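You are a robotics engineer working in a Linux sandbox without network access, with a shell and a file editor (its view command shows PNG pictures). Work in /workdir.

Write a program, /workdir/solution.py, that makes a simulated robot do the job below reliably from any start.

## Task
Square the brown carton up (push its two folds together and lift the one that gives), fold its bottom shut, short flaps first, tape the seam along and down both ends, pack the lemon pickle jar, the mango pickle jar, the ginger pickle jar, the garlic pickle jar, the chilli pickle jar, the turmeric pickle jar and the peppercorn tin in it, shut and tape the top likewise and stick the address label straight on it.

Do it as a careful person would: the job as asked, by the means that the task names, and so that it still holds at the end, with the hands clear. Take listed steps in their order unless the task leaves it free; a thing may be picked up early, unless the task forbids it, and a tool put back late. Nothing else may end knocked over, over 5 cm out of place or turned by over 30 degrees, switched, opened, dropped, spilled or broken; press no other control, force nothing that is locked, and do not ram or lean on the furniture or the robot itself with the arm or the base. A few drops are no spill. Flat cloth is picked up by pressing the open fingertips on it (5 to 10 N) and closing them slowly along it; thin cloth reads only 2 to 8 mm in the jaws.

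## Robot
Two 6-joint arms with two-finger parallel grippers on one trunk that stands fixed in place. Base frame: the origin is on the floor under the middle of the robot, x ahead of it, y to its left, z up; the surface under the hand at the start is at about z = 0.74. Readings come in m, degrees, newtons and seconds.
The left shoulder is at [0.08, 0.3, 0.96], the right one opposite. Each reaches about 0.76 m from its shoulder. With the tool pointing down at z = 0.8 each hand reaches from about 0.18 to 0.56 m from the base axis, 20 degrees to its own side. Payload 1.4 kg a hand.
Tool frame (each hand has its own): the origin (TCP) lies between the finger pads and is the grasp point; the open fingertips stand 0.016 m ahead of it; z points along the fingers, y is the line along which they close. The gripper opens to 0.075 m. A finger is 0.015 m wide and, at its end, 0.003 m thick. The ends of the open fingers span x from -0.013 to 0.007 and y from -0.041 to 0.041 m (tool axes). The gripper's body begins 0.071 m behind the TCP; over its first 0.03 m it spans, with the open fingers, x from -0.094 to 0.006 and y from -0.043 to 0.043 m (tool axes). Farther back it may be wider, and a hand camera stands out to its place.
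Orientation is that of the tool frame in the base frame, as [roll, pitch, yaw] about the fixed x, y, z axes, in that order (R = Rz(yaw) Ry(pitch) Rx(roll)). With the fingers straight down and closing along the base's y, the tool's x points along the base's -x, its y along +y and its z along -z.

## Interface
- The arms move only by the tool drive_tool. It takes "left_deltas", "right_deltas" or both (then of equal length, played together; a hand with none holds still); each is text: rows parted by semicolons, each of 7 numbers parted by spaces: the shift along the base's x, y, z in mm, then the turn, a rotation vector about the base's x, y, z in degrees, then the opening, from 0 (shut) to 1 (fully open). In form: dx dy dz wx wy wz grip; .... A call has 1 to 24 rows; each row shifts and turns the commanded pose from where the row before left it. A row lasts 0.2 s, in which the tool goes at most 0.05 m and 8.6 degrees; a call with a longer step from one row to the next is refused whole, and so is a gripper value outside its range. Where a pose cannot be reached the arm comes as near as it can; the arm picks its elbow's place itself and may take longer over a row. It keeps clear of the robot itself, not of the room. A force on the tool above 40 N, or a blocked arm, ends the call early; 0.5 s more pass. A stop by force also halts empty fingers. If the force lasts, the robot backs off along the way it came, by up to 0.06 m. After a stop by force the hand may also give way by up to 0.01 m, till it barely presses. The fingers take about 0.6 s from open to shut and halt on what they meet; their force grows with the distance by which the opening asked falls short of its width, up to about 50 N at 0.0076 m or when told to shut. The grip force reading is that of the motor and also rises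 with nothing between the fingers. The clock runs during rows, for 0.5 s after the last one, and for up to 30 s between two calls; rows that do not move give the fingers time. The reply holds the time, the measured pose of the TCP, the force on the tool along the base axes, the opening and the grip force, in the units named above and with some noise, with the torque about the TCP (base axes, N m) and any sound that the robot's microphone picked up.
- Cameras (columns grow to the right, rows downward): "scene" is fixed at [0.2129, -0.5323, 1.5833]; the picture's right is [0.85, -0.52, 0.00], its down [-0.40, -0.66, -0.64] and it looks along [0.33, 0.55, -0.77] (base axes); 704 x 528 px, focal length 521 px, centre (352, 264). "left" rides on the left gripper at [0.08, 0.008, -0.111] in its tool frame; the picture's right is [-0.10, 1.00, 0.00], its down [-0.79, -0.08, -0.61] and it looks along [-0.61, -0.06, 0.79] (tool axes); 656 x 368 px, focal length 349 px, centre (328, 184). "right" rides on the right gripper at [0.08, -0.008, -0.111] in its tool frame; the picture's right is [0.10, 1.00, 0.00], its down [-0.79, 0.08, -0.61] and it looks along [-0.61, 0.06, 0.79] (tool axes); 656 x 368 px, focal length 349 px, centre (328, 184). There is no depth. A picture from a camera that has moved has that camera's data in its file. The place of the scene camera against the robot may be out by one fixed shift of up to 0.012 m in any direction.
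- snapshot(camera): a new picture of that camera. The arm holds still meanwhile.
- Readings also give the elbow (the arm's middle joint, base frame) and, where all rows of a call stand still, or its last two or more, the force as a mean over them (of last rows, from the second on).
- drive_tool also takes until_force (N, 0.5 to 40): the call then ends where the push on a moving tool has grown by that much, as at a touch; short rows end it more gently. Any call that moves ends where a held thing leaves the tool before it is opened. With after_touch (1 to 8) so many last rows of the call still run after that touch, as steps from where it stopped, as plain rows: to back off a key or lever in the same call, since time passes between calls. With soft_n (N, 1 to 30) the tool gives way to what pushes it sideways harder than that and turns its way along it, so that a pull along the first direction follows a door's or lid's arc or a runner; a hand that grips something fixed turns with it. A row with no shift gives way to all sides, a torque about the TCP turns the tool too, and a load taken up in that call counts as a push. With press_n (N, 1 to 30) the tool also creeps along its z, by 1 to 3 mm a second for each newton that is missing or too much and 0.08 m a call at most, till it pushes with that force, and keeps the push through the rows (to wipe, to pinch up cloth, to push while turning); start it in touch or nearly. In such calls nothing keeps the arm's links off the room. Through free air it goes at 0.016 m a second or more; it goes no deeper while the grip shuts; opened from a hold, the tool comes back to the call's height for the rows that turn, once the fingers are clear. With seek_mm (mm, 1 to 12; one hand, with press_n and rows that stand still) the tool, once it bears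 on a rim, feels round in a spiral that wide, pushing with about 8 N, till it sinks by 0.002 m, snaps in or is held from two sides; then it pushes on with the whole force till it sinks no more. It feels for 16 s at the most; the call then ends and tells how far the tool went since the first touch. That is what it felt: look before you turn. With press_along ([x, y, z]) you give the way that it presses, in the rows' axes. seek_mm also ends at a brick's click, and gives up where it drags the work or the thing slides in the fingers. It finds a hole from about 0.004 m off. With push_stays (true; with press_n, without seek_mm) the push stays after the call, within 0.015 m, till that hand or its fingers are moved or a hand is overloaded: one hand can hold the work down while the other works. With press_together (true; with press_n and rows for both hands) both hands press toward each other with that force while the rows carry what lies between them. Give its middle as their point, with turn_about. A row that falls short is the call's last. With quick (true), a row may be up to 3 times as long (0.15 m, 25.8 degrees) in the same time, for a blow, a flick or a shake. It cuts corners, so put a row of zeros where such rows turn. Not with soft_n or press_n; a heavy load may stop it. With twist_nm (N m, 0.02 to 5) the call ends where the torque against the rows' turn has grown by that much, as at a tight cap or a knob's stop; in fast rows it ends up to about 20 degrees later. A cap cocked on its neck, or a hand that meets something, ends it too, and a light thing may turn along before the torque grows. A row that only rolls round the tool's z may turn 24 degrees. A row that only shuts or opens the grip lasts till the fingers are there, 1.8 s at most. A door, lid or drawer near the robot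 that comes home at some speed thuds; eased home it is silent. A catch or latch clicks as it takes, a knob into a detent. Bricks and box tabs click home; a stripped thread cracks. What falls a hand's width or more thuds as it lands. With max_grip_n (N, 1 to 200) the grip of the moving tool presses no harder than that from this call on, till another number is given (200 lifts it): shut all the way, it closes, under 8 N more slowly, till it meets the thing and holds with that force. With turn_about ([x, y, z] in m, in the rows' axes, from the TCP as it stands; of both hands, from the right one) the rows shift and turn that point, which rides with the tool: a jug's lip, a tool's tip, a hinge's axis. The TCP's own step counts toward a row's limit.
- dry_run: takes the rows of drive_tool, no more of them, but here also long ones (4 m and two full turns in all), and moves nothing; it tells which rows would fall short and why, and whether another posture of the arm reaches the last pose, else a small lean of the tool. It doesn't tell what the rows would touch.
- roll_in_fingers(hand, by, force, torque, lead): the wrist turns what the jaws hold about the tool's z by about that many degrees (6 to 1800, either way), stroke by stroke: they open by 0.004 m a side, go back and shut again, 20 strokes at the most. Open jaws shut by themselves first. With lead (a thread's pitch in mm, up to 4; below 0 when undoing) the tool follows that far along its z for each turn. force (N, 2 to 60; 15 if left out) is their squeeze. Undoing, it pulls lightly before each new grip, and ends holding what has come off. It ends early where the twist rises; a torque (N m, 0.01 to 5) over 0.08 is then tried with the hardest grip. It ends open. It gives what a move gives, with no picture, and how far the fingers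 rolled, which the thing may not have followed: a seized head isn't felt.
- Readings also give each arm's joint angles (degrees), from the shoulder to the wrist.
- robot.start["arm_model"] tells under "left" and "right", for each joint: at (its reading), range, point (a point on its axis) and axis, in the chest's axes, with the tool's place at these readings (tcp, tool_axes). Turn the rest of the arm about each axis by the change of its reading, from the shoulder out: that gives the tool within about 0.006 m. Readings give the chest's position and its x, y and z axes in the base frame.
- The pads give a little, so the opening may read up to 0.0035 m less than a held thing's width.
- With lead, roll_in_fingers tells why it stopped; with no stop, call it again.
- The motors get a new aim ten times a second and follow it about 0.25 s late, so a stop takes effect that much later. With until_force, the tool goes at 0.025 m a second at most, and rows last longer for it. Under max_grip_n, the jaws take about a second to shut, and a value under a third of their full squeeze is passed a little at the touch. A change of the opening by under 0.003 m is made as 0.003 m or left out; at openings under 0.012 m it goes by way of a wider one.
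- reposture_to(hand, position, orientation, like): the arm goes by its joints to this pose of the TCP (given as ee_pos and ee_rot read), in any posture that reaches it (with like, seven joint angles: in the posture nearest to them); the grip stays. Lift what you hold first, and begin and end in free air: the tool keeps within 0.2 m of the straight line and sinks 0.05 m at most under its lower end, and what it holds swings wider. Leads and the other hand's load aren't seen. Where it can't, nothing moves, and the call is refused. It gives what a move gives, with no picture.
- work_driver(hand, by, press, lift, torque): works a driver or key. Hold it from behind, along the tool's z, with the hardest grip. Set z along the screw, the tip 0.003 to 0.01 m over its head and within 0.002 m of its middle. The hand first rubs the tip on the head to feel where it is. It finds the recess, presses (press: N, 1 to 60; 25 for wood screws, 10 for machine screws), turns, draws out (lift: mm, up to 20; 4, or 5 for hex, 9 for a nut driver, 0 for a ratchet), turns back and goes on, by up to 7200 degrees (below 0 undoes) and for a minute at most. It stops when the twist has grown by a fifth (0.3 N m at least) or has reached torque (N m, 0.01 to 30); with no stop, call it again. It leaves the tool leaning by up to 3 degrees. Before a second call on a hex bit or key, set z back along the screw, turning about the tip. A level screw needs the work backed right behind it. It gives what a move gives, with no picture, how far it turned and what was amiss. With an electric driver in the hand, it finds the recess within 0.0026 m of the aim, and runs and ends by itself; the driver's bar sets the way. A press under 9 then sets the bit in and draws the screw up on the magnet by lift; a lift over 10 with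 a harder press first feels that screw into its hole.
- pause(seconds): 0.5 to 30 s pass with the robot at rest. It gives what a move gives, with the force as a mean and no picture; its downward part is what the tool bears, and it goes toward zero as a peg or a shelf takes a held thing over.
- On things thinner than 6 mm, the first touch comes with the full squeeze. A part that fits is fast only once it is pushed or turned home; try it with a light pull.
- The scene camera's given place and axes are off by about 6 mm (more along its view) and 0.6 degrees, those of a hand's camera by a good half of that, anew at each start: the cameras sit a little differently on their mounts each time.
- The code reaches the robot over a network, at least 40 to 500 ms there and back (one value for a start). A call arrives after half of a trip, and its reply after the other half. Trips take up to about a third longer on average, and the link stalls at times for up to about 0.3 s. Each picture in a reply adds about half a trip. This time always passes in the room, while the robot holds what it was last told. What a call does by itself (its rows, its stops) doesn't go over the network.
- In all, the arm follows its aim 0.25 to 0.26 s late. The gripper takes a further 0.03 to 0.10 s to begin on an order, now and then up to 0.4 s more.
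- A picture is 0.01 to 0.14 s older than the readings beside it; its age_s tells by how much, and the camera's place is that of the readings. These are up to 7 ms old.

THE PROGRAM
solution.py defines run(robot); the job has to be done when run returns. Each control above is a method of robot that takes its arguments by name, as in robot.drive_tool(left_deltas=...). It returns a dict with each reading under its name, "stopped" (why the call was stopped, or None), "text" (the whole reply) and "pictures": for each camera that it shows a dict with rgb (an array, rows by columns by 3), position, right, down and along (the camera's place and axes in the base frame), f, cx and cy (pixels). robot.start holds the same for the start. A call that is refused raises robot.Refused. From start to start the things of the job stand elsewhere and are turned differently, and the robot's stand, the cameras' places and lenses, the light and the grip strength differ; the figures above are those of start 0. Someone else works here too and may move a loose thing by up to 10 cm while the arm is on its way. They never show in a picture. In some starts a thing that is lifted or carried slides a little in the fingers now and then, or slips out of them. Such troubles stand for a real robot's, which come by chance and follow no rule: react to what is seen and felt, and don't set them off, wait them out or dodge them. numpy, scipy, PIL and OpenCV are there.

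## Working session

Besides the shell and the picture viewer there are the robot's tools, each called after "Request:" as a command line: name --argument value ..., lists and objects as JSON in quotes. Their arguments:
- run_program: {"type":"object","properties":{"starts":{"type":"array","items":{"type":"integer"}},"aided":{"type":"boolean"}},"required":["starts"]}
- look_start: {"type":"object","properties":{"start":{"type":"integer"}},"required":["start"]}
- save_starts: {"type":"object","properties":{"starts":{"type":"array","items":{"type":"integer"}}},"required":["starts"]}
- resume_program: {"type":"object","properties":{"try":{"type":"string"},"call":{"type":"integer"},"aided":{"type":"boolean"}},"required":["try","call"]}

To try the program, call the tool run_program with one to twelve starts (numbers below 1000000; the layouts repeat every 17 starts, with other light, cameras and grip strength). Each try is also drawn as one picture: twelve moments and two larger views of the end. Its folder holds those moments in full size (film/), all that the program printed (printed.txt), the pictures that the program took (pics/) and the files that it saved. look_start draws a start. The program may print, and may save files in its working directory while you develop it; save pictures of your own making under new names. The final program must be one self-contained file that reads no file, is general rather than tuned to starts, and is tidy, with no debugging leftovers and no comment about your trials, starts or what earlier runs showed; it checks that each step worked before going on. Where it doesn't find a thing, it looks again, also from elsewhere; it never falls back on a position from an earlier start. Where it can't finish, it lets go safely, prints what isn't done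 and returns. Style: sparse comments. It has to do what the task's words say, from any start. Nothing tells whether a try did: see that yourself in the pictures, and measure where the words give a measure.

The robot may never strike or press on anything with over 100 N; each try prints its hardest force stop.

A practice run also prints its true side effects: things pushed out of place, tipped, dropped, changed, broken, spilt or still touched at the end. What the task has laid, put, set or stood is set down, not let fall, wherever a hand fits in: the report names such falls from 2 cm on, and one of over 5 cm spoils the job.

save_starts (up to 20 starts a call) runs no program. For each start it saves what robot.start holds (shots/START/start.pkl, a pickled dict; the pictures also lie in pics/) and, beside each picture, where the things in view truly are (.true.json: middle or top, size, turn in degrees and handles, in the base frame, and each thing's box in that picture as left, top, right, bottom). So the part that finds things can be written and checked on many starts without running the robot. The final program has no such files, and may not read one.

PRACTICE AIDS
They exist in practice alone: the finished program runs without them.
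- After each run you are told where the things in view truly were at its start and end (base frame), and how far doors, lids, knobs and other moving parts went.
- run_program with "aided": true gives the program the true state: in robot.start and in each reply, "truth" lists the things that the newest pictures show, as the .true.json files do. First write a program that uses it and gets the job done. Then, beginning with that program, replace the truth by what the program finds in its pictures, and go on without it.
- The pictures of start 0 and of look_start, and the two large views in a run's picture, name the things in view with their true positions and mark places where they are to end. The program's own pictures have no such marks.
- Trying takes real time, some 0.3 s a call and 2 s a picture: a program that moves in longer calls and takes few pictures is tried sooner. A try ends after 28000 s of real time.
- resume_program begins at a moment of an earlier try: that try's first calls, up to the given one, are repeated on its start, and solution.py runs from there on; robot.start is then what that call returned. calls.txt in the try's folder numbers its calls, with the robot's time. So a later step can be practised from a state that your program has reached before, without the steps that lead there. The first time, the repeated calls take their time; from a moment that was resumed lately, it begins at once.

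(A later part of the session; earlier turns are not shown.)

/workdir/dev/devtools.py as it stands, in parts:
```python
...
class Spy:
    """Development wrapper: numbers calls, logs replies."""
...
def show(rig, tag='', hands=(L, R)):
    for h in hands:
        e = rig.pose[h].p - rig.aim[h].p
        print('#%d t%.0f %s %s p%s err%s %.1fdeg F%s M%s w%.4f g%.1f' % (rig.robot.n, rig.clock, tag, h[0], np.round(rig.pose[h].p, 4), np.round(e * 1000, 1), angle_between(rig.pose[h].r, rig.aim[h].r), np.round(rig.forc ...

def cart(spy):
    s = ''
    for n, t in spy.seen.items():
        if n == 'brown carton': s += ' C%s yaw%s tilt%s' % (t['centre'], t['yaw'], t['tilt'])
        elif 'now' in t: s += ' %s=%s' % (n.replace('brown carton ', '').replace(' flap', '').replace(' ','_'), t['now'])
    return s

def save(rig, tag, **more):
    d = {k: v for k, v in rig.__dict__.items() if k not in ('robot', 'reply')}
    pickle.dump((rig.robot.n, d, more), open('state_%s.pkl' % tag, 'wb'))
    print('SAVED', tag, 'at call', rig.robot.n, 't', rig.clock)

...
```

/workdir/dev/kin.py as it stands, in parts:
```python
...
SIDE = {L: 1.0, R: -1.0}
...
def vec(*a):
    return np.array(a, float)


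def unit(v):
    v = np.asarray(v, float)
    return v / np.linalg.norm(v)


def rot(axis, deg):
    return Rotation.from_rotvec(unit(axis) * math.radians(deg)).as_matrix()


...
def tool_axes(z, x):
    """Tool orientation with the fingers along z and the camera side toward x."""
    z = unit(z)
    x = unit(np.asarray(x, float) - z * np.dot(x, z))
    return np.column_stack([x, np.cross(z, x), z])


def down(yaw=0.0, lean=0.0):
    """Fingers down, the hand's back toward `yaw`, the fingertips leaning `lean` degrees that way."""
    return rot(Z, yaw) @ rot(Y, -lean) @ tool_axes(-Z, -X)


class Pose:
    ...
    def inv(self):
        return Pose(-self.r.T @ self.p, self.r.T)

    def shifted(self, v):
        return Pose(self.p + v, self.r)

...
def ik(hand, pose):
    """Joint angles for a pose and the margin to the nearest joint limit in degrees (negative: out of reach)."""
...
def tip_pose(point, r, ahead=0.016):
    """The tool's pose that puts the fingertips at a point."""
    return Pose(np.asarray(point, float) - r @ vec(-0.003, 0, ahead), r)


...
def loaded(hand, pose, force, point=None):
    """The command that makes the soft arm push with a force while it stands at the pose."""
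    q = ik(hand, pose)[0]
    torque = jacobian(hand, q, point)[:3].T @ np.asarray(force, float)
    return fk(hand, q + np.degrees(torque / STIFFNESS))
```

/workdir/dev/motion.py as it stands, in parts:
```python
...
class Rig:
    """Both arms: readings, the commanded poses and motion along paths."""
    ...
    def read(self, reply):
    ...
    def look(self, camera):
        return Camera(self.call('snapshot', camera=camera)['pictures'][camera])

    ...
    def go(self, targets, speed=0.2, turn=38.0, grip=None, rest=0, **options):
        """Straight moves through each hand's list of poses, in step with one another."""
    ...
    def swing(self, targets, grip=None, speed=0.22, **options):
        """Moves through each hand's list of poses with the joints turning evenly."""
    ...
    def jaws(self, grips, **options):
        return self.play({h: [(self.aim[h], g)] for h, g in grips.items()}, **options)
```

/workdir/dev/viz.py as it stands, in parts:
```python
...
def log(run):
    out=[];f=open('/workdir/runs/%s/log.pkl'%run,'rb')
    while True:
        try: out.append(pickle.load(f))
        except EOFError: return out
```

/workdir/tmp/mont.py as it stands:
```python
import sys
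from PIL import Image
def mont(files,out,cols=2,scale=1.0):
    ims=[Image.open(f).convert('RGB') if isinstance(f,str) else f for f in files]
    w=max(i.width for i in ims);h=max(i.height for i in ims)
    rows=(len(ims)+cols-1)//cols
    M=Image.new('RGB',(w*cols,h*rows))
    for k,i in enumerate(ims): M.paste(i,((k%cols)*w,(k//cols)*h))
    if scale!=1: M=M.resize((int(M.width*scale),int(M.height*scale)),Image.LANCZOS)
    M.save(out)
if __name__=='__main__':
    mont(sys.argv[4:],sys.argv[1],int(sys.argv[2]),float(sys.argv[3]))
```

View /workdir/tmp/a.png

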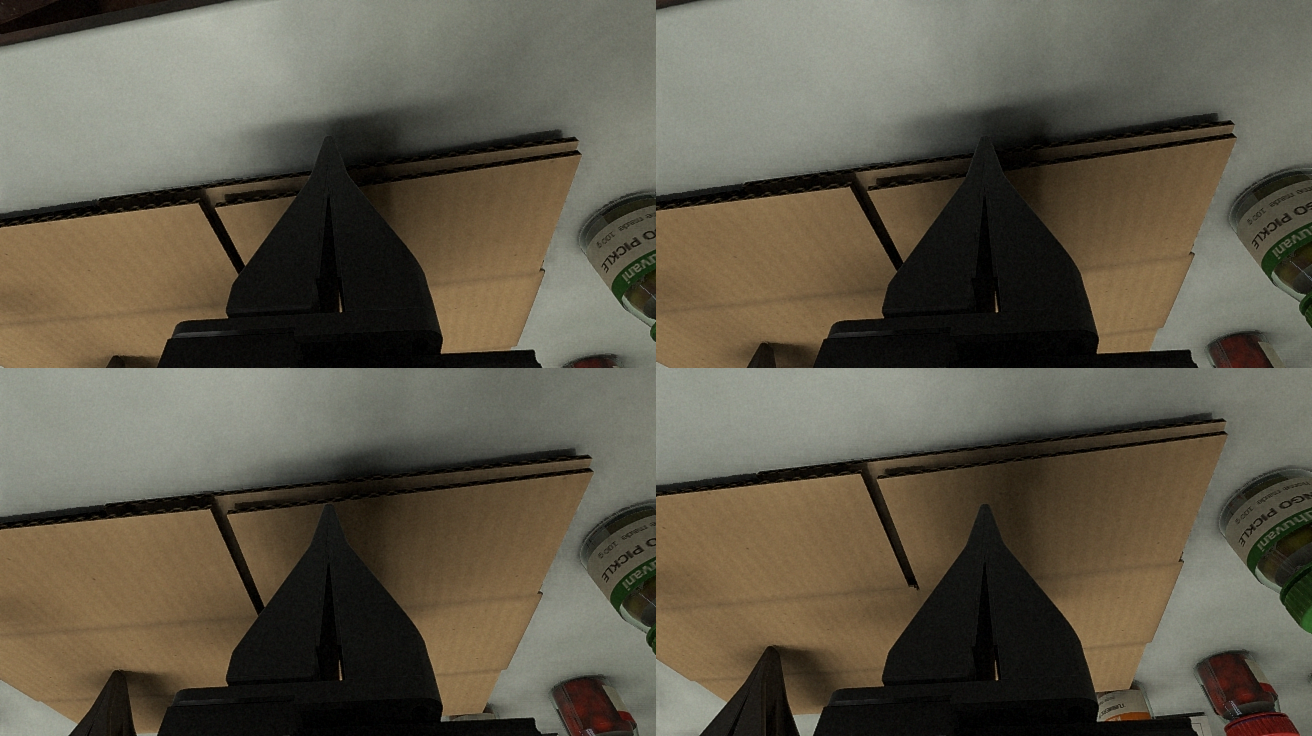

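```bash
cd /workdir/dev; cat >> kin.py <<'E'


def camera_mount(hand):
    s = SIDE[hand]
    axes = np.column_stack([(-0.097 * s, 0.995, 0), (-0.788, -0.077 * s, -0.611), (-0.608, -0.06 * s, 0.792)])
    return Pose((0.0803, 0.008 * s, -0.110), Rotation.from_matrix(axes).as_matrix())


def viewing(hand, eye, target, below):
    """The tool's pose that puts its camera at `eye`, looking at `target`, the picture's down toward `below`."""
    along = unit(np.asarray(target, float) - eye)
    d = unit(np.asarray(below, float) - along * np.dot(below, along))
    return Pose(eye, np.column_stack([np.cross(d, along), d, along])) @ camera_mount(hand).inv()
E
python3 - <<'E'
from kin import *
np.set_printoptions(precision=3,suppress=True)
for b in ((0,0,-1),(1,0,0),(-1,0,0),(0,0,1)):
  for eye in ((0.40,0.2,0.95),(0.3,0.2,0.95)):
    P=viewing(L,vec(*eye),(0.42,-0.08,0.95),b);print(b,eye,P,*ik(L,P))
for pitch in (30,40,50):
  for yaw in (0,-20,-40):
   for s in (1,-1):
    r=rot(Z,yaw)@tool_axes((math.cos(math.radians(pitch)),0,-math.sin(math.radians(pitch))),(0,s,0))
    print(pitch,yaw,s,*ik(L,tip_pose((0.30,0.0,0.77),r)))
E
```

```text
(0, 0, -1) (0.4, 0.2, 0.95) Pose([0.41  0.064 0.953], z[ 0.056 -0.79   0.611] x[0.054 0.613 0.788]) [ -21.278   81.211  102.027 -154.214  -45.685  122.218] -66.21423363194751
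(0, 0, -1) (0.3, 0.2, 0.95) Pose([0.354 0.075 0.953], z[ 0.312 -0.728  0.611] x[-0.15   0.597  0.788]) [ -27.705   78.64   126.67  -160.149  -29.965  148.013] -72.14879085651566
(1, 0, 0) (0.4, 0.2, 0.95) Pose([0.406 0.064 0.95 ], z[-0.553 -0.833 -0.   ] x[-0.829  0.55   0.097]) [-14.399  91.481  13.761 164.718 -70.833  84.377] -76.7179468838766
(1, 0, 0) (0.3, 0.2, 0.95) Pose([0.351 0.073 0.95 ], z[-0.25  -0.968 -0.   ] x[-0.964  0.248  0.097]) [-11.55   60.366  78.296 131.076 -87.096  84.153] -43.07619705244372
(-1, 0, 0) (0.4, 0.2, 0.95) Pose([0.413 0.064 0.95 ], z[ 0.666 -0.746  0.   ] x[ 0.743  0.663 -0.097]) [-33.9    24.029 158.054 -92.096 -14.362  84.412] -4.095994479839661
(-1, 0, 0) (0.3, 0.2, 0.95) Pose([0.357 0.076 0.95 ], z[ 0.873 -0.487  0.   ] x[ 0.485  0.869 -0.097]) [-54.317  22.116 164.857 -96.988  25.168  84.421] -8.988498610785072
(0, 0, 1) (0.4, 0.2, 0.95) Pose([0.41  0.064 0.947], z[ 0.057 -0.79  -0.611] x[-0.14   0.599 -0.788]) [-20.732  15.725 103.245  32.469 -45.932  47.278] 42.067680701946465
(0, 0, 1) (0.3, 0.2, 0.95) Pose([0.354 0.075 0.947], z[ 0.312 -0.728 -0.611] x[-0.329  0.52  -0.788]) [-26.423  -4.896 128.937  11.316 -30.846  21.863] 46.06304206109536
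30 0 1 [-76.459  43.613 121.524  -7.212  57.347  25.718] 30.653074277652443
30 0 -1 [ -72.407   36.663  143.395  -27.691   55.641 -147.619] -29.618811848811987
30 -20 1 [-74.741  40.572 141.547 -47.116  45.004  54.731] 33.45288657077137
30 -20 -1 [ -63.01    41.243  156.903  -69.853   36.21  -115.005] 2.9945067877971923
30 -40 1 [-68.041  42.855 153.991 -73.655  24.024  75.087] 14.345135470014611
30 -40 -1 [-48.971  45.29  159.901 -84.884   7.761 -94.513] 3.11607768964123
40 0 1 [-73.602  39.362 119.468   2.575  47.297  24.599] 40.70258947868232
40 0 -1 [ -68.821   30.109  141.266  -14.67    45.586 -148.92 ] -30.919751568564692
40 -20 1 [-71.951  33.546 137.816 -27.659  37.103  50.604] 37.184339784240706
40 -20 -1 [ -60.119   29.502  153.607  -45.454   29.579 -118.442] -0.44170846395542185
40 -40 1 [-66.182  31.681 150.314 -48.917  19.755  72.461] 24.68637794457888
40 -40 -1 [-48.292  31.17  156.569 -57.443   6.343 -95.352] 18.43060257542004
50 0 1 [-70.192  36.626 116.369  11.132  37.211  25.182] 50.788645543130144
50 0 -1 [ -64.629   25.866  137.812   -3.454   35.506 -148.241] -30.24107114449623
50 -20 1 [-68.783  29.893 132.107 -10.938  28.915  48.83 ] 42.89289316970505
50 -20 -1 [ -56.976   23.054  147.482  -24.372   22.744 -119.974] -1.9739584077152443
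50 -40 1 [-64.185  25.734 143.46  -26.626  15.268  71.015] 31.539965049784513
50 -40 -1 [-47.582  23.39  149.547 -32.689   4.865 -95.822] 22.17754933116386
```

```bash
cat > /workdir/solution.py <<'E'
import sys; sys.path.insert(0,'/workdir/dev')
from motion import *
from devtools import *
def run(robot):
    g=Rig(Spy(robot))
    g.swing({R:Pose((0.42,-0.10,0.86),down(0))})
    g.swing({L:viewing(L,vec(0.42,0.2,0.98),(0.44,-0.10,0.99),(0,0,1))})
    g.look(L)
    g.swing({R:Pose((0.44,-0.14,0.86),down(90))}); g.look(L)
    g.jaws({R:0}); g.look(L)
    g.swing({R:Pose((0.44,-0.06,0.86),down(-85))},grip={R:1}); g.look(L)
    r=rot(Z,-15)@tool_axes((math.cos(math.radians(38)),0,-math.sin(math.radians(38))),(0,1,0))
    sgn=-np.sign(r[2,1]); tip=vec(-0.003,sgn*0.039,0.016)
    at=lambda p: Pose(vec(*p)-r@tip,r)
    pr=tip_pose((0.50,-0.085,0.77),down(-20))
    g.swing({R:pr.shifted((0,0,0.1))},grip={R:0.6})
    g.swing({L:[at((0.29,0.1,0.9)),at((0.29,0.015,0.80))]},grip={L:1})
    g.go({L:at((0.29,0.015,0.76)),R:pr},speed=0.1)
    for h in (L,R):
        g.go({h:g.aim[h].shifted((0,0,-0.04))},until_force=4); show(g,'touch',[h])
    g.go({R:loaded(R,g.aim[R],(0,0,-12))},rest=2); show(g)
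    g.look(L)
    save(g,'touch',tip=tip)
    p0=g.pose[L]
    for dx,dz in ((0.012,0.0),(0.022,0.003),(0.024,0.008),(0.028,0.012),(0.034,0.014),(0.045,0.014),(0.06,0.012),(0.075,0.008)):
        g.go({L:loaded(L,p0.shifted((dx,0,dz)),(3,0,0))},speed=0.03,rest=2); show(g,'dx%.3f'%dx,[L])
        g.look(L); print(cart(g.robot))
    save(g,'in',tip=tip)
E
```

```text
(no output)
```

Request:
run_program --starts '[6]' --aided true

```text
start 6: the program crashed; ended at 16 s after 9 calls; force stops 0; side effects: none; picture: runs/010_start6/film.png
truly, at the start (base frame, m): brown carton middle [0.435, 0.03, 0.742], turned -90.0 degrees; lemon pickle jar middle [0.26, 0.24, 0.775], turned -124.0 degrees; brown carton inside top [0.393, 0.03, 0.823], turned -90.0 degrees; mango pickle jar middle [0.376, 0.186, 0.775], turned -51.0 degrees; ginger pickle jar middle [0.609, 0.344, 0.775], turned -44.0 degrees; garlic pickle jar middle [0.402, 0.403, 0.775], turned 85.0 degrees; chilli pickle jar middle [0.565, 0.22, 0.775], turned 149.0 degrees; turmeric pickle jar middle [0.604, 0.131, 0.775], turned -24.0 degrees; peppercorn tin middle [0.643, 0.263, 0.766], turned 78.0 degrees; address label middle [0.65, -0.31, 0.815], turned -90.0 degrees; brown carton back bottom flap middle [0.346, -0.13, 0.751], turned to 0.0 degrees (shut 90.0, open 0.0); brown carton front bottom flap middle [0.346, 0.03, 0.742], turned to 0.0 degrees (shut 90.0, open 0.0); brown carton left bottom flap middle [0.35, 0.06, 0.748], turned to 0.0 degrees (shut 90.0, open 0.0); brown carton right bottom flap middle [0.35, -0.16, 0.745], turned to -0.0 degrees (shut 90.0, open 0.0); brown carton back wall middle [0.435, -0.13, 0.751], turned to 178.0 degrees (shut 90.0, open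 0.0); brown carton left wall middle [0.435, 0.06, 0.748], turned to 2.0 degrees (shut 90.0, open 0.0)
truly, at the end (base frame, m): brown carton inside top [0.393, 0.03, 0.823], turned -90.0 degrees; mango pickle jar middle [0.376, 0.186, 0.775], turned -51.0 degrees; chilli pickle jar middle [0.565, 0.22, 0.775], turned 149.0 degrees; turmeric pickle jar middle [0.604, 0.131, 0.775], turned -24.0 degrees; address label middle [0.65, -0.31, 0.815], turned -90.0 degrees; brown carton back wall middle [0.435, -0.13, 0.751], turned to 178.0 degrees (shut 90.0, open 0.0); brown carton right wall middle [0.435, -0.16, 0.745], turned to 2.0 degrees (shut 90.0, open 0.0); brown carton back top flap middle [0.524, -0.13, 0.751], turned to 0.0 degrees (shut 90.0, open 0.0); brown carton back bottom flap middle [0.346, -0.13, 0.751], turned to 0.0 degrees (shut 90.0, open 0.0); brown carton right top flap middle [0.52, -0.16, 0.745], turned to -0.0 degrees (shut 90.0, open 0.0); brown carton left wall middle [0.435, 0.06, 0.748], turned to 2.0 degrees (shut 90.0, open 0.0); brown carton front top flap middle [0.524, 0.03, 0.742], turned to 0.0 degrees (shut 90.0, open 0.0); brown carton right bottom flap middle [0.35, -0.16, 0.745], turned to -0.0 degrees (shut 90.0, open 0.0); brown carton front bottom flap middle [0.346, 0.03, 0.742], turned to 0.0 degrees (shut 90.0, open 0.0); brown carton left top flap middle [0.52, 0.06, 0.748], turned to 0.0 degrees (shut 90.0, open 0.0); brown carton left bottom flap middle [0.35, 0.06, 0.748], turned to 0.0 degrees (shut 90.0, open 0.0)
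truly, parts that move: brown carton back bottom flap turns from 90 (shut) to 0 (open) degrees: 0 at the start, 0 to 0 on the way, 0 at the end; brown carton front bottom flap turns from 90 (shut) to 0 (open) degrees: 0 at the start, 0 to 0 on the way, 0 at the end; brown carton left bottom flap turns from 90 (shut) to 0 (open) degrees: 0 at the start, 0 to 0 on the way, 0 at the end; brown carton right bottom flap turns from 90 (shut) to 0 (open) degrees: -0 at the start, -0 to -0 on the way, -0 at the end; brown carton back wall turns from 90 (shut) to 0 (open) degrees: 178 at the start, 178 to 178 on the way, 178 at the end; brown carton left wall turns from 90 (shut) to 0 (open) degrees: 2 at the start, 2 to 2 on the way, 2 at the end; brown carton right wall turns from 90 (shut) to 0 (open) degrees: 2 at the start, 2 to 2 on the way, 2 at the end; brown carton back top flap turns from 90 (shut) to 0 (open) degrees: 0 at the start, 0 to 0 on the way, 0 at the end
Traceback (most recent call last):
  File "solution.py", line 16, in run
    g.swing({R:pr.shifted((0,0,0.1))},grip={R:0.6})
    ~~~~~~~^^^^^^^^^^^^^^^^^^^^^^^^^^^^^^^^^^^^^^^^
  File "/workdir/dev/motion.py", line 133, in swing
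    return self.play(paths, **options)
           ~~~~~~~~~^^^^^^^^^^^^^^^^^^
  File "/workdir/dev/motion.py", line 70, in play
    raise Trouble('the %s hand cannot reach %s %s' % (h, pose, np.round(q)))
motion.Trouble: the right hand cannot reach Pose([ 0.4881 -0.078   0.8828], z[-0. -0. -1.] x[-0.882  0.471  0.   ]) [23. 68. 22. 91. -0. 51.]
```

```bash
cd /workdir; python3 - <<'E'
s=open('solution.py').read()
a=s.index("    g.swing({R:Pose((0.42");b=s.index("    r=rot(Z,-15)")
s=s[:a]+s[b:]
s=s.replace("Spy(robot)","Spy(robot,8)").replace("down(-20))","down(-20,20))")
open('solution.py','w').write(s)
import sys; sys.path.insert(0,'dev')
from viz import *
import glob
fs=sorted(glob.glob('runs/010_start6/pics/*_left.png'))[1:]
mont([Image.open(f).convert('RGB').rotate(180).point(lambda v:int(255*(v/255)**0.55)).crop((130,100,530,368)).resize((880,590),Image.BICUBIC) for f in fs],'tmp/a.png',2)
E
```

```text
(no output)
```

Request:
resume_program --try "010_start6" --call 8 --aided true

```text
start 6: the program ran to its end; ended at 47 s after 23 calls; force stops 0; side effects: pc carton back top is still touched; picture: runs/011_start6/film.png
truly, at the start (base frame, m): brown carton middle [0.435, 0.03, 0.742], turned -90.0 degrees; lemon pickle jar middle [0.26, 0.24, 0.775], turned -124.0 degrees; brown carton inside top [0.393, 0.03, 0.823], turned -90.0 degrees; mango pickle jar middle [0.376, 0.186, 0.775], turned -51.0 degrees; ginger pickle jar middle [0.609, 0.344, 0.775], turned -44.0 degrees; garlic pickle jar middle [0.402, 0.403, 0.775], turned 85.0 degrees; chilli pickle jar middle [0.565, 0.22, 0.775], turned 149.0 degrees; turmeric pickle jar middle [0.604, 0.131, 0.775], turned -24.0 degrees; peppercorn tin middle [0.643, 0.263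, 0.766], turned 78.0 degrees; address label middle [0.65, -0.31, 0.815], turned -90.0 degrees; brown carton back bottom flap middle [0.346, -0.13, 0.751], turned to 0.0 degrees (shut 90.0, open 0.0); brown carton front bottom flap middle [0.346, 0.03, 0.742], turned to 0.0 degrees (shut 90.0, open 0.0); brown carton left bottom flap middle [0.35, 0.06, 0.748], turned to 0.0 degrees (shut 90.0, open 0.0); brown carton right bottom flap middle [0.35, -0.16, 0.745], turned to -0.0 degrees (shut 90.0, open 0.0); brown carton back wall middle [0.435, -0.13, 0.751], turned to 178.0 degrees (shut 90.0, open 0.0); brown carton left wall middle [0.435, 0.06, 0.748], turned to 2.0 degrees (shut 90.0, open 0.0)
truly, at the end (base frame, m): brown carton inside top [0.393, 0.027, 0.827], turned -90.0 degrees; ginger pickle jar middle [0.609, 0.344, 0.775], turned -44.0 degrees; peppercorn tin middle [0.643, 0.263, 0.766], turned 78.0 degrees; address label middle [0.65, -0.31, 0.815], turned -90.0 degrees; brown carton back top flap middle [0.524, -0.13, 0.749], turned to 0.3 degrees (shut 90.0, open 0.0); brown carton back wall middle [0.435, -0.13, 0.749], turned to 178.0 degrees (shut 90.0, open 0.0); brown carton right top flap middle [0.52, -0.16, 0.742], turned to 0.0 degrees (shut 90.0, open 0.0); brown carton right wall middle [0.435, -0.161, 0.742], turned to 2.0 degrees (shut 90.0, open 0.0); brown carton front bottom flap middle [0.346, 0.03, 0.746], turned to -0.0 degrees (shut 90.0, open 0.0); brown carton left bottom flap middle [0.35, 0.06, 0.753], turned to 0.0 degrees (shut 90.0, open 0.0); brown carton left wall middle [0.435, 0.06, 0.753], turned to 2.0 degrees (shut 90.0, open 0.0); brown carton front top flap middle [0.524, 0.03, 0.745], turned to 0.0 degrees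 (shut 90.0, open 0.0); brown carton left top flap middle [0.52, 0.06, 0.753], turned to 0.0 degrees (shut 90.0, open 0.0); brown carton back bottom flap middle [0.346, -0.13, 0.75], turned to 0.0 degrees (shut 90.0, open 0.0); brown carton right bottom flap middle [0.35, -0.16, 0.742], turned to -0.0 degrees (shut 90.0, open 0.0); red tape gun middle [0.433, -0.37, 0.769], turned 0.0 degrees
truly, parts that move: brown carton back bottom flap turns from 90 (shut) to 0 (open) degrees: 0 at the start, 0 to 0 on the way, 0 at the end; brown carton front bottom flap turns from 90 (shut) to 0 (open) degrees: 0 at the start, 0 to 0 on the way, -0 at the end; brown carton left bottom flap turns from 90 (shut) to 0 (open) degrees: 0 at the start, 0 to 0 on the way, 0 at the end; brown carton right bottom flap turns from 90 (shut) to 0 (open) degrees: -0 at the start, -0 to -0 on the way, -0 at the end; brown carton back wall turns from 90 (shut) to 0 (open) degrees: 178 at the start, 178 to 178 on the way, 178 at the end; brown carton left wall turns from 90 (shut) to 0 (open) degrees: 2 at the start, 2 to 2 on the way, 2 at the end; brown carton right wall turns from 90 (shut) to 0 (open) degrees: 2 at the start, 2 to 2 on the way, 2 at the end; brown carton back top flap turns from 90 (shut) to 0 (open) degrees: 0 at the start, 0 to 0.3 on the way, 0.3 at the end
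 err[ 2.8 -5.1 30.4] 1.5deg F[0.5 0.2 1.1] M[ 0.04  0.03 -0.07] w0.0750 g0.1
#13 t28 touch r p[ 0.4975 -0.0809  0.7735] err[5.3 1.3 0. ] 1.9deg F[ 0.3 -0.1  0.6] M[0.01 0.02 0.03] w0.0450 g0.1
#14 t29  l p[0.3049 0.0099 0.7911] err[ 3.1 -5.  30.5] 1.5deg F[0.1 0.  0.1] M[-0.04 -0.01 -0.01] w0.0750 g0.0
#14 t29  r p[ 0.496  -0.0801  0.7709] err[33.5 15.3 38. ] 8.3deg F[-1.5 -1.   9.4] M[-0.14  0.14  0.04] w0.0450 g0.1
SAVED touch at call 15 t 29.1
#16 t32 dx0.012 l p[0.3235 0.0096 0.8205] err[ 0.2 -1.9 24.1] 2.1deg F[-0.8  0.3 -1.9] M[-0.05  0.01  0.03] w0.0750 g0.0
 C[0.435, 0.03, 0.746] yaw-90.0 tilt2 back_top=0.3 back_wall=178.0 right_top=0.0 front_bottom=-0.0 left_bottom=0.0 right_wall=2.0 front_top=0.0
#18 t34 dx0.022 l p[0.3327 0.0119 0.8226] err[-0.7  0.4 23. ] 2.1deg F[-0.3 -0.2 -2.3] M[ 0.01 -0.01  0.02] w0.0750 g0.1
 back_top=0.3 back_wall=178.0 right_top=0.0 front_bottom=-0.0 left_bottom=0.0 right_wall=2.0 front_top=0.0 left_wall=2.0
#20 t36 dx0.024 l p[0.3366 0.0096 0.8287] err[ 1.2 -1.9 24.1] 1.5deg F[-0.4  0.2 -2.9] M[-0.05 -0.03  0.05] w0.0750 g0.0
 C[0.435, 0.03, 0.746] yaw-90.0 tilt2 back_top=0.3 back_wall=178.0 right_top=0.0 front_bottom=-0.0 right_wall=2.0 left_bottom=0.0 front_top=0.0
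#22 t38 dx0.028 l p[0.3402 0.0105 0.832 ] err[ 0.7 -1.  23.3] 1.5deg F[-0.6  0.1 -2.8] M[-0.07 -0.02  0.06] w0.0750 g0.1
 C[0.435, 0.03, 0.746] yaw-90.0 tilt2 back_top=0.3 back_wall=178.0 right_top=0.0 front_bottom=-0.0 right_wall=2.0 left_bottom=0.0 front_top=0.0
#24 t40 dx0.034 l p[0.3459 0.0096 0.8351] err[ 0.4 -1.9 24.3] 1.5deg F[-0.8  0.5 -2.4] M[-0.06 -0.05  0.07] w0.0750 g0.1
 C[0.435, 0.03, 0.746] yaw-90.0 tilt2 back_top=0.3 back_wall=178.0 right_top=0.0 right_wall=2.0 front_bottom=-0.0 left_bottom=0.0 front_top=0.0
#26 t42 dx0.045 l p[0.3569 0.0094 0.8385] err[ 0.2 -2.1 27.5] 1.4deg F[-1.4  1.5 -0.1] M[-0.01  0.    0.05] w0.0750 g0.0
 back_top=0.3 back_wall=178.0 right_top=0.0 right_wall=2.0 front_bottom=-0.0 left_bottom=0.0 front_top=0.0 left_wall=2.0
#28 t44 dx0.060 l p[0.3716 0.0098 0.8411] err[-0.3 -1.6 31.9] 1.3deg F[-2.3  2.   1.6] M[0.06 0.03 0.07] w0.0750 g0.0
 back_top=0.3 back_wall=178.0 right_top=0.0 right_wall=2.0 front_bottom=-0.0 left_bottom=0.0 front_top=0.0 left_wall=2.0
#30 t46 dx0.075 l p[0.3868 0.0093 0.8366] err[-0.3 -2.1 31. ] 1.4deg F[-2.3  2.6  1.9] M[0.   0.03 0.02] w0.0750 g0.1
 back_top=0.3 back_wall=178.0 right_top=0.0 right_wall=2.0 front_bottom=-0.0 left_bottom=0.0 left_wall=2.0 front_top=0.0
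SAVED in at call 31 t 46.0
```

View /workdir/tmp/a.png

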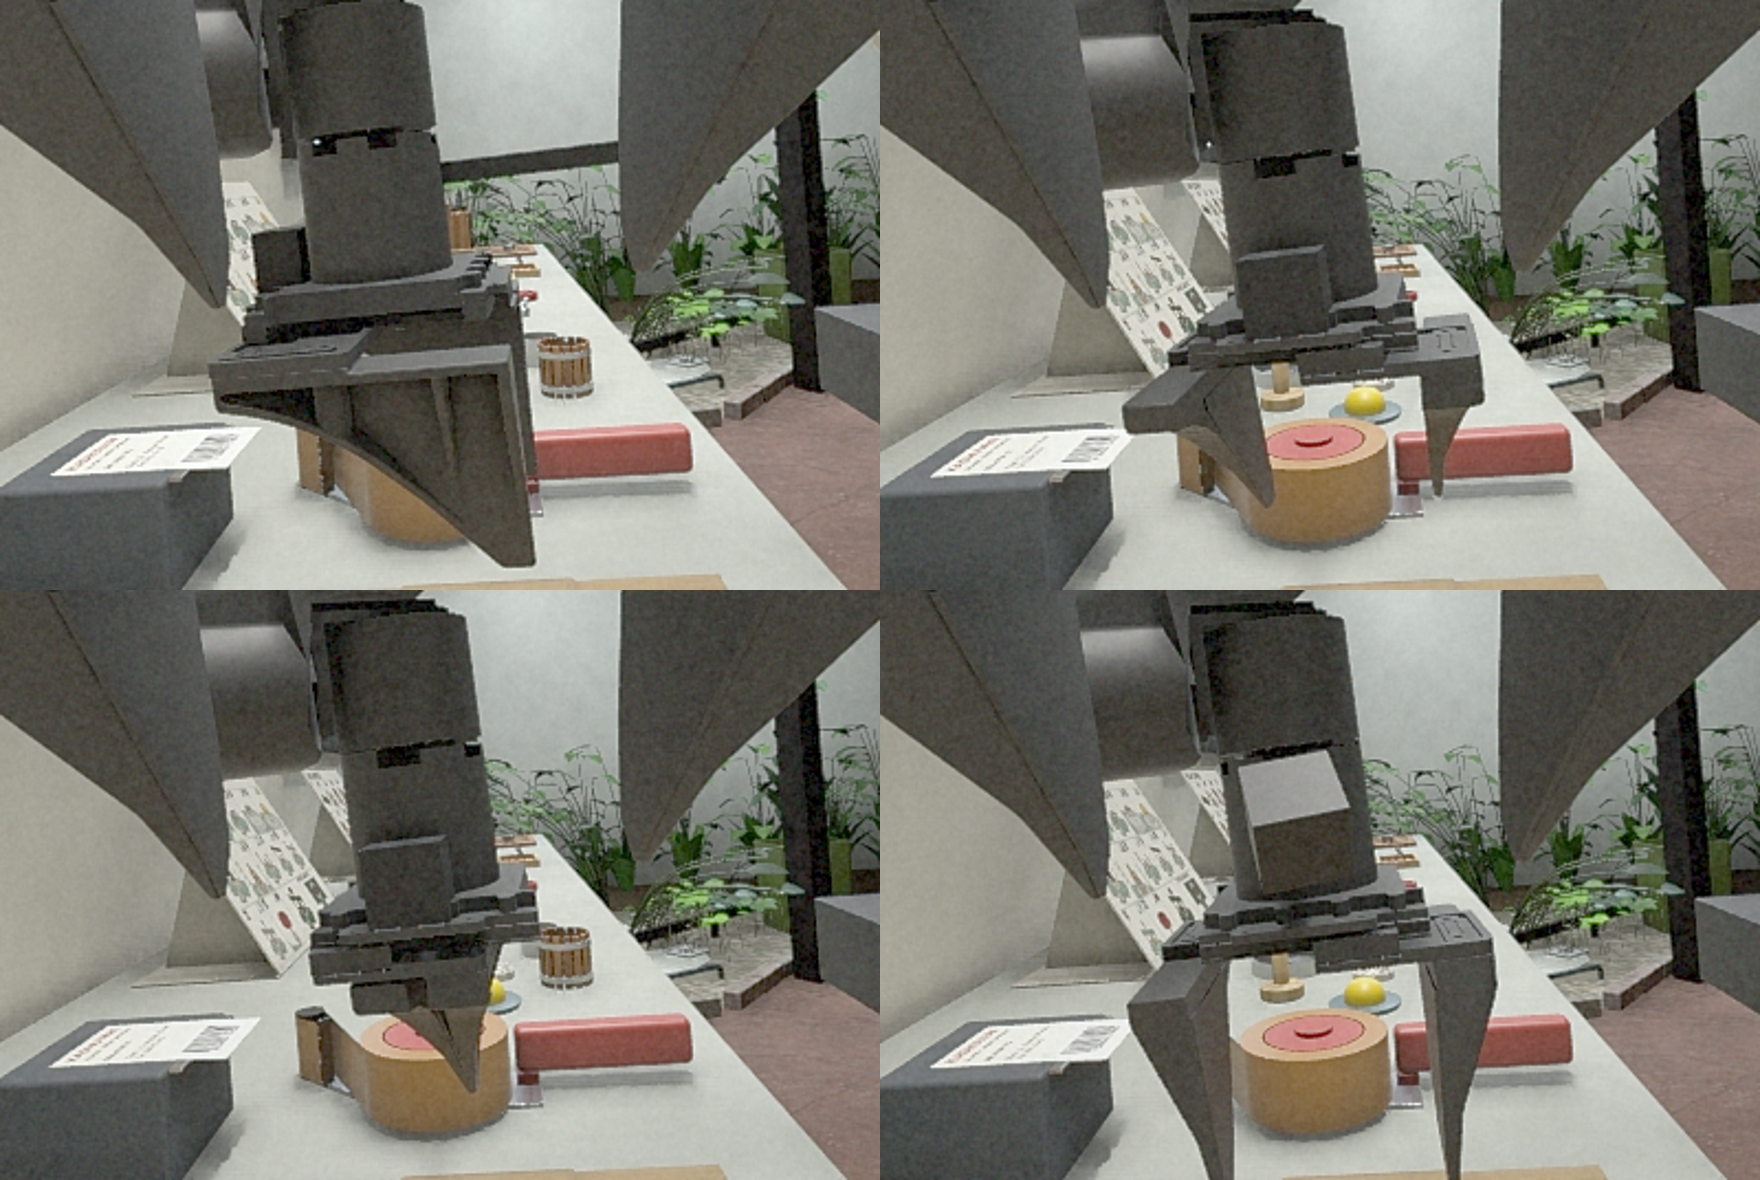

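```bash
cd /workdir; head -4 runs/011_start6/printed.txt | cut -c1-330; cd dev; python3 - <<'E'
from viz import *
for n,name,a,r in log('011_start6')[:6]:
    print(n,name,{k:(v if len(str(v))<150 else str(v)[:60]+'...') for k,v in a.items()},r['stopped'],r.get('left_ee_pos'),r.get('clock'),[k for k in r if 'left' in k and not k.startswith('left_')])
E
```

```text
  [12 drive_tool]  {'left hand out of reach, approached as far as the arm can': "row 1 (row 1: the arm would meet the robot's body; short by 0.026 m and 0.0 degrees)"}
#12 t25 touch l p[0.3046 0.0098 0.791 ] err[ 2.8 -5.1 30.4] 1.5deg F[0.5 0.2 1.1] M[ 0.04  0.03 -0.07] w0.0750 g0.1
#13 t28 touch r p[ 0.4975 -0.0809  0.7735] err[5.3 1.3 0. ] 1.9deg F[ 0.3 -0.1  0.6] M[0.01 0.02 0.03] w0.0450 g0.1
#14 t29  l p[0.3049 0.0099 0.7911] err[ 3.1 -5.  30.5] 1.5deg F[0.1 0.  0.1] M[-0.04 -0.01 -0.01] w0.0750 g0.0
9 drive_tool {'right_deltas': '4.962 -0.179 2.786 -0.801 -2.076 7.357 0.6000;5.082 -0.917 2...'} None [0.4266, 0.0671, 0.9794] 18.5 []
10 drive_tool {'left_deltas': '-13.922 -6.890 -14.971 6.451 -4.320 -0.855 1.0000;-13.510 -3...'} None [0.3045, 0.0151, 0.8426] 22.1 ["left joints allow a turn about the tool's z of"]
11 drive_tool {'left_deltas': '0.000 -0.000 -8.000 -0.000 0.000 0.000 1.0000;0.000 -0.000 -...', 'right_deltas': '0.000 0.000 -20.000 0.000 0.000 0.000 0.6000;0.000 0.000 -20...'} None [0.3048, 0.0092, 0.8043] 23.9 ["left joints allow a turn about the tool's z of"]
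12 drive_tool {'left_deltas': '0.000 0.000 -40.000 0.000 0.000 0.000 1.0000', 'until_force': 4} None [0.3046, 0.0098, 0.791] 25.2 ['left hand out of reach, approached as far as the arm can', "left joints allow a turn about the tool's z of"]
13 drive_tool {'right_deltas': '0.000 0.000 -40.000 0.000 0.000 0.000 0.6000', 'until_force': 4} stopped in row 1 (right hand): the force on the tool changed by as much as was asked; the commanded pose now lies on the row's line, as far along as the tool got [0.3049, 0.0099, 0.7911] 27.5 []
14 drive_tool {'right_deltas': '-14.843 -6.639 -20.280 -1.349 3.331 0.068 0.6000;-14.843 -6....'} None [0.3049, 0.0099, 0.7911] 29.1 []
```

```bash
cd /workdir; ls; ls runs; wc -l dev/*.py solution.py; cat dev/kin.py
```

```text
dev
pics
runs
shots
solution.py
start0
tmp
002_start6
003_start6
004_start6
005_start6
006_start6
007_start6
008_start6
009_start6
010_start6
011_start6
   54 dev/devtools.py
  191 dev/kin.py
  136 dev/motion.py
   25 dev/viz.py
   22 solution.py
  428 total
import math
import numpy as np
import cv2
from scipy.spatial.transform import Rotation, Slerp
from scipy.optimize import least_squares

L, R = 'left', 'right'
SIDE = {L: 1.0, R: -1.0}
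X, Y, Z = np.eye(3)
TABLE = 0.74


def vec(*a):
    return np.array(a, float)


def unit(v):
    v = np.asarray(v, float)
    return v / np.linalg.norm(v)


def rot(axis, deg):
    return Rotation.from_rotvec(unit(axis) * math.radians(deg)).as_matrix()


def rexp(v):
    return Rotation.from_rotvec(v).as_matrix()


def rlog(m):
    return Rotation.from_matrix(m).as_rotvec()


def angle_between(a, b):
    return math.degrees(np.linalg.norm(rlog(a @ b.T)))


def wrap(deg, period=360.0):
    return (deg + period / 2) % period - period / 2


def heading(deg):
    return vec(math.cos(math.radians(deg)), math.sin(math.radians(deg)), 0)


def bearing(v):
    return math.degrees(math.atan2(v[1], v[0]))


def tool_axes(z, x):
    """Tool orientation with the fingers along z and the camera side toward x."""
    z = unit(z)
    x = unit(np.asarray(x, float) - z * np.dot(x, z))
    return np.column_stack([x, np.cross(z, x), z])


def down(yaw=0.0, lean=0.0):
    """Fingers down, the hand's back toward `yaw`, the fingertips leaning `lean` degrees that way."""
    return rot(Z, yaw) @ rot(Y, -lean) @ tool_axes(-Z, -X)


class Pose:
    def __init__(self, p=(0, 0, 0), r=None):
        self.p = np.array(p, float)
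        self.r = np.eye(3) if r is None else np.array(r, float)

    def __matmul__(self, o):
        if isinstance(o, Pose):
            return Pose(self.p + self.r @ o.p, self.r @ o.r)
        return np.asarray(o, float) @ self.r.T + self.p

    def inv(self):
        return Pose(-self.r.T @ self.p, self.r.T)

    def shifted(self, v):
        return Pose(self.p + v, self.r)

    def turned(self, m, about=None):
        c = self.p if about is None else np.asarray(about, float)
        return Pose(c + m @ (self.p - c), m @ self.r)

    def toward(self, o, t):
        return Pose(self.p + t * (o.p - self.p), rexp(t * rlog(o.r @ self.r.T)) @ self.r)

    def __repr__(self):
        return 'Pose(%s, z%s x%s)' % (np.round(self.p, 4), np.round(self.r[:, 2], 3), np.round(self.r[:, 0], 3))


# Joints: base yaw (to the left), shoulder, elbow, wrist pitch, wrist yaw (to the left), roll.
UPPER, FORE, FORE_TILT, WRIST = 0.264, math.hypot(0.245, 0.06), math.degrees(math.atan2(0.06, 0.245)), 0.074
WRIST_TO_TCP = vec(0.044, 0, 0.1663)
Q_LOW = vec(-148, -88, 2, -88, -88, -118)
Q_HIGH = vec(148, 118, 175, 88, 88, 118)


def joints_from_reading(hand, a):
    s = -SIDE[hand]
    return vec(s * a[0], a[1], a[3], a[4], -s * (a[5] - 90), s * a[6])


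def reading_from_joints(hand, q):
    s = -SIDE[hand]
    return [s * q[0], q[1], 0.0, q[2], q[3], 90 - s * q[4], s * q[5]]


def _turn(i, deg):
    c, s = math.cos(math.radians(deg)), math.sin(math.radians(deg))
    if i == 0:
        return np.array([[1, 0, 0], [0, c, -s], [0, s, c]])
    if i == 1:
        return np.array([[c, 0, s], [0, 1, 0], [-s, 0, c]])
    return np.array([[c, -s, 0], [s, c, 0], [0, 0, 1]])


def chain(hand, q):
    """The tool's pose, and a point on and the direction of each joint's axis."""
    base = vec(0.06, 0.3 * SIDE[hand], 0.96)
    r1 = _turn(2, q[0])
    shoulder = base + 0.02 * r1[:, 0]
    r2 = r1 @ _turn(1, q[1])
    elbow = shoulder + UPPER * r2[:, 2]
    r3 = r2 @ _turn(1, q[2] - 90)
    pitch = elbow + r3 @ vec(0.245, 0, 0.06)
    r4 = r3 @ _turn(1, q[3])
    wrist = pitch + WRIST * r4[:, 0]
    r5 = r4 @ _turn(2, q[4])
    r6 = r5 @ _turn(0, q[5]) @ np.array([[0, 0, 1], [0, 1, 0], [-1, 0, 0]])
    points = np.array([base, shoulder, elbow, pitch, wrist, wrist])
    axes = np.array([Z, r1[:, 1], r1[:, 1], r1[:, 1], r4[:, 2], r5[:, 0]])
    return Pose(wrist + r6 @ WRIST_TO_TCP, r6), points, axes


def fk(hand, q):
    return chain(hand, q)[0]


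def ik(hand, pose):
    """Joint angles for a pose and the margin to the nearest joint limit in degrees (negative: out of reach)."""
    w = pose.p - pose.r @ WRIST_TO_TCP - vec(0.06, 0.3 * SIDE[hand], 0.96)
    q1 = bearing(w)
    m = _turn(2, -q1) @ pose.r
    zx, zy, zz = m[:, 2]
    q5 = math.degrees(math.asin(max(-1.0, min(1.0, zy))))
    dip = math.degrees(math.atan2(-zz, zx))
    a = math.hypot(w[0], w[1]) - 0.02 - WRIST * math.cos(math.radians(dip))
    b = w[2] + WRIST * math.sin(math.radians(dip))
    d = math.hypot(a, b)
    c = (d * d - UPPER ** 2 - FORE ** 2) / (2 * UPPER * FORE)
    bend = math.acos(max(-1.0, min(1.0, c)))
    q2 = math.degrees(math.atan2(a, b) - math.atan2(FORE * math.sin(bend), UPPER + FORE * math.cos(bend)))
    q3 = math.degrees(bend) + FORE_TILT
    q4 = wrap(dip + 90 - q2 - q3)
    rest = (_turn(1, dip) @ _turn(2, q5)).T @ m
    q6 = math.degrees(math.atan2(rest[2, 1], rest[1, 1]))
    q = vec(q1, q2, q3, q4, q5, q6)
    margin = min((q - Q_LOW).min(), (Q_HIGH - q).min(), (UPPER + FORE - 0.004 - d) * 500)
    return q, margin


def jacobian(hand, q, point=None):
    pose, points, axes = chain(hand, q)
    p = pose.p if point is None else point
    return np.vstack([np.cross(axes, p - points).T, axes.T])


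def tip_pose(point, r, ahead=0.016):
    """The tool's pose that puts the fingertips at a point."""
    return Pose(np.asarray(point, float) - r @ vec(-0.003, 0, ahead), r)


STIFFNESS = vec(80, 80, 80, 20, 10, 10)


def loaded(hand, pose, force, point=None):
    """The command that makes the soft arm push with a force while it stands at the pose."""
    q = ik(hand, pose)[0]
    torque = jacobian(hand, q, point)[:3].T @ np.asarray(force, float)
    return fk(hand, q + np.degrees(torque / STIFFNESS))


def camera_mount(hand):
    s = SIDE[hand]
    axes = np.column_stack([(-0.097 * s, 0.995, 0), (-0.788, -0.077 * s, -0.611), (-0.608, -0.06 * s, 0.792)])
    return Pose((0.0803, 0.008 * s, -0.110), Rotation.from_matrix(axes).as_matrix())


def viewing(hand, eye, target, below):
    """The tool's pose that puts its camera at `eye`, looking at `target`, the picture's down toward `below`."""
    along = unit(np.asarray(target, float) - eye)
    d = unit(np.asarray(below, float) - along * np.dot(below, along))
    return Pose(eye, np.column_stack([np.cross(d, along), d, along])) @ camera_mount(hand).inv()
```

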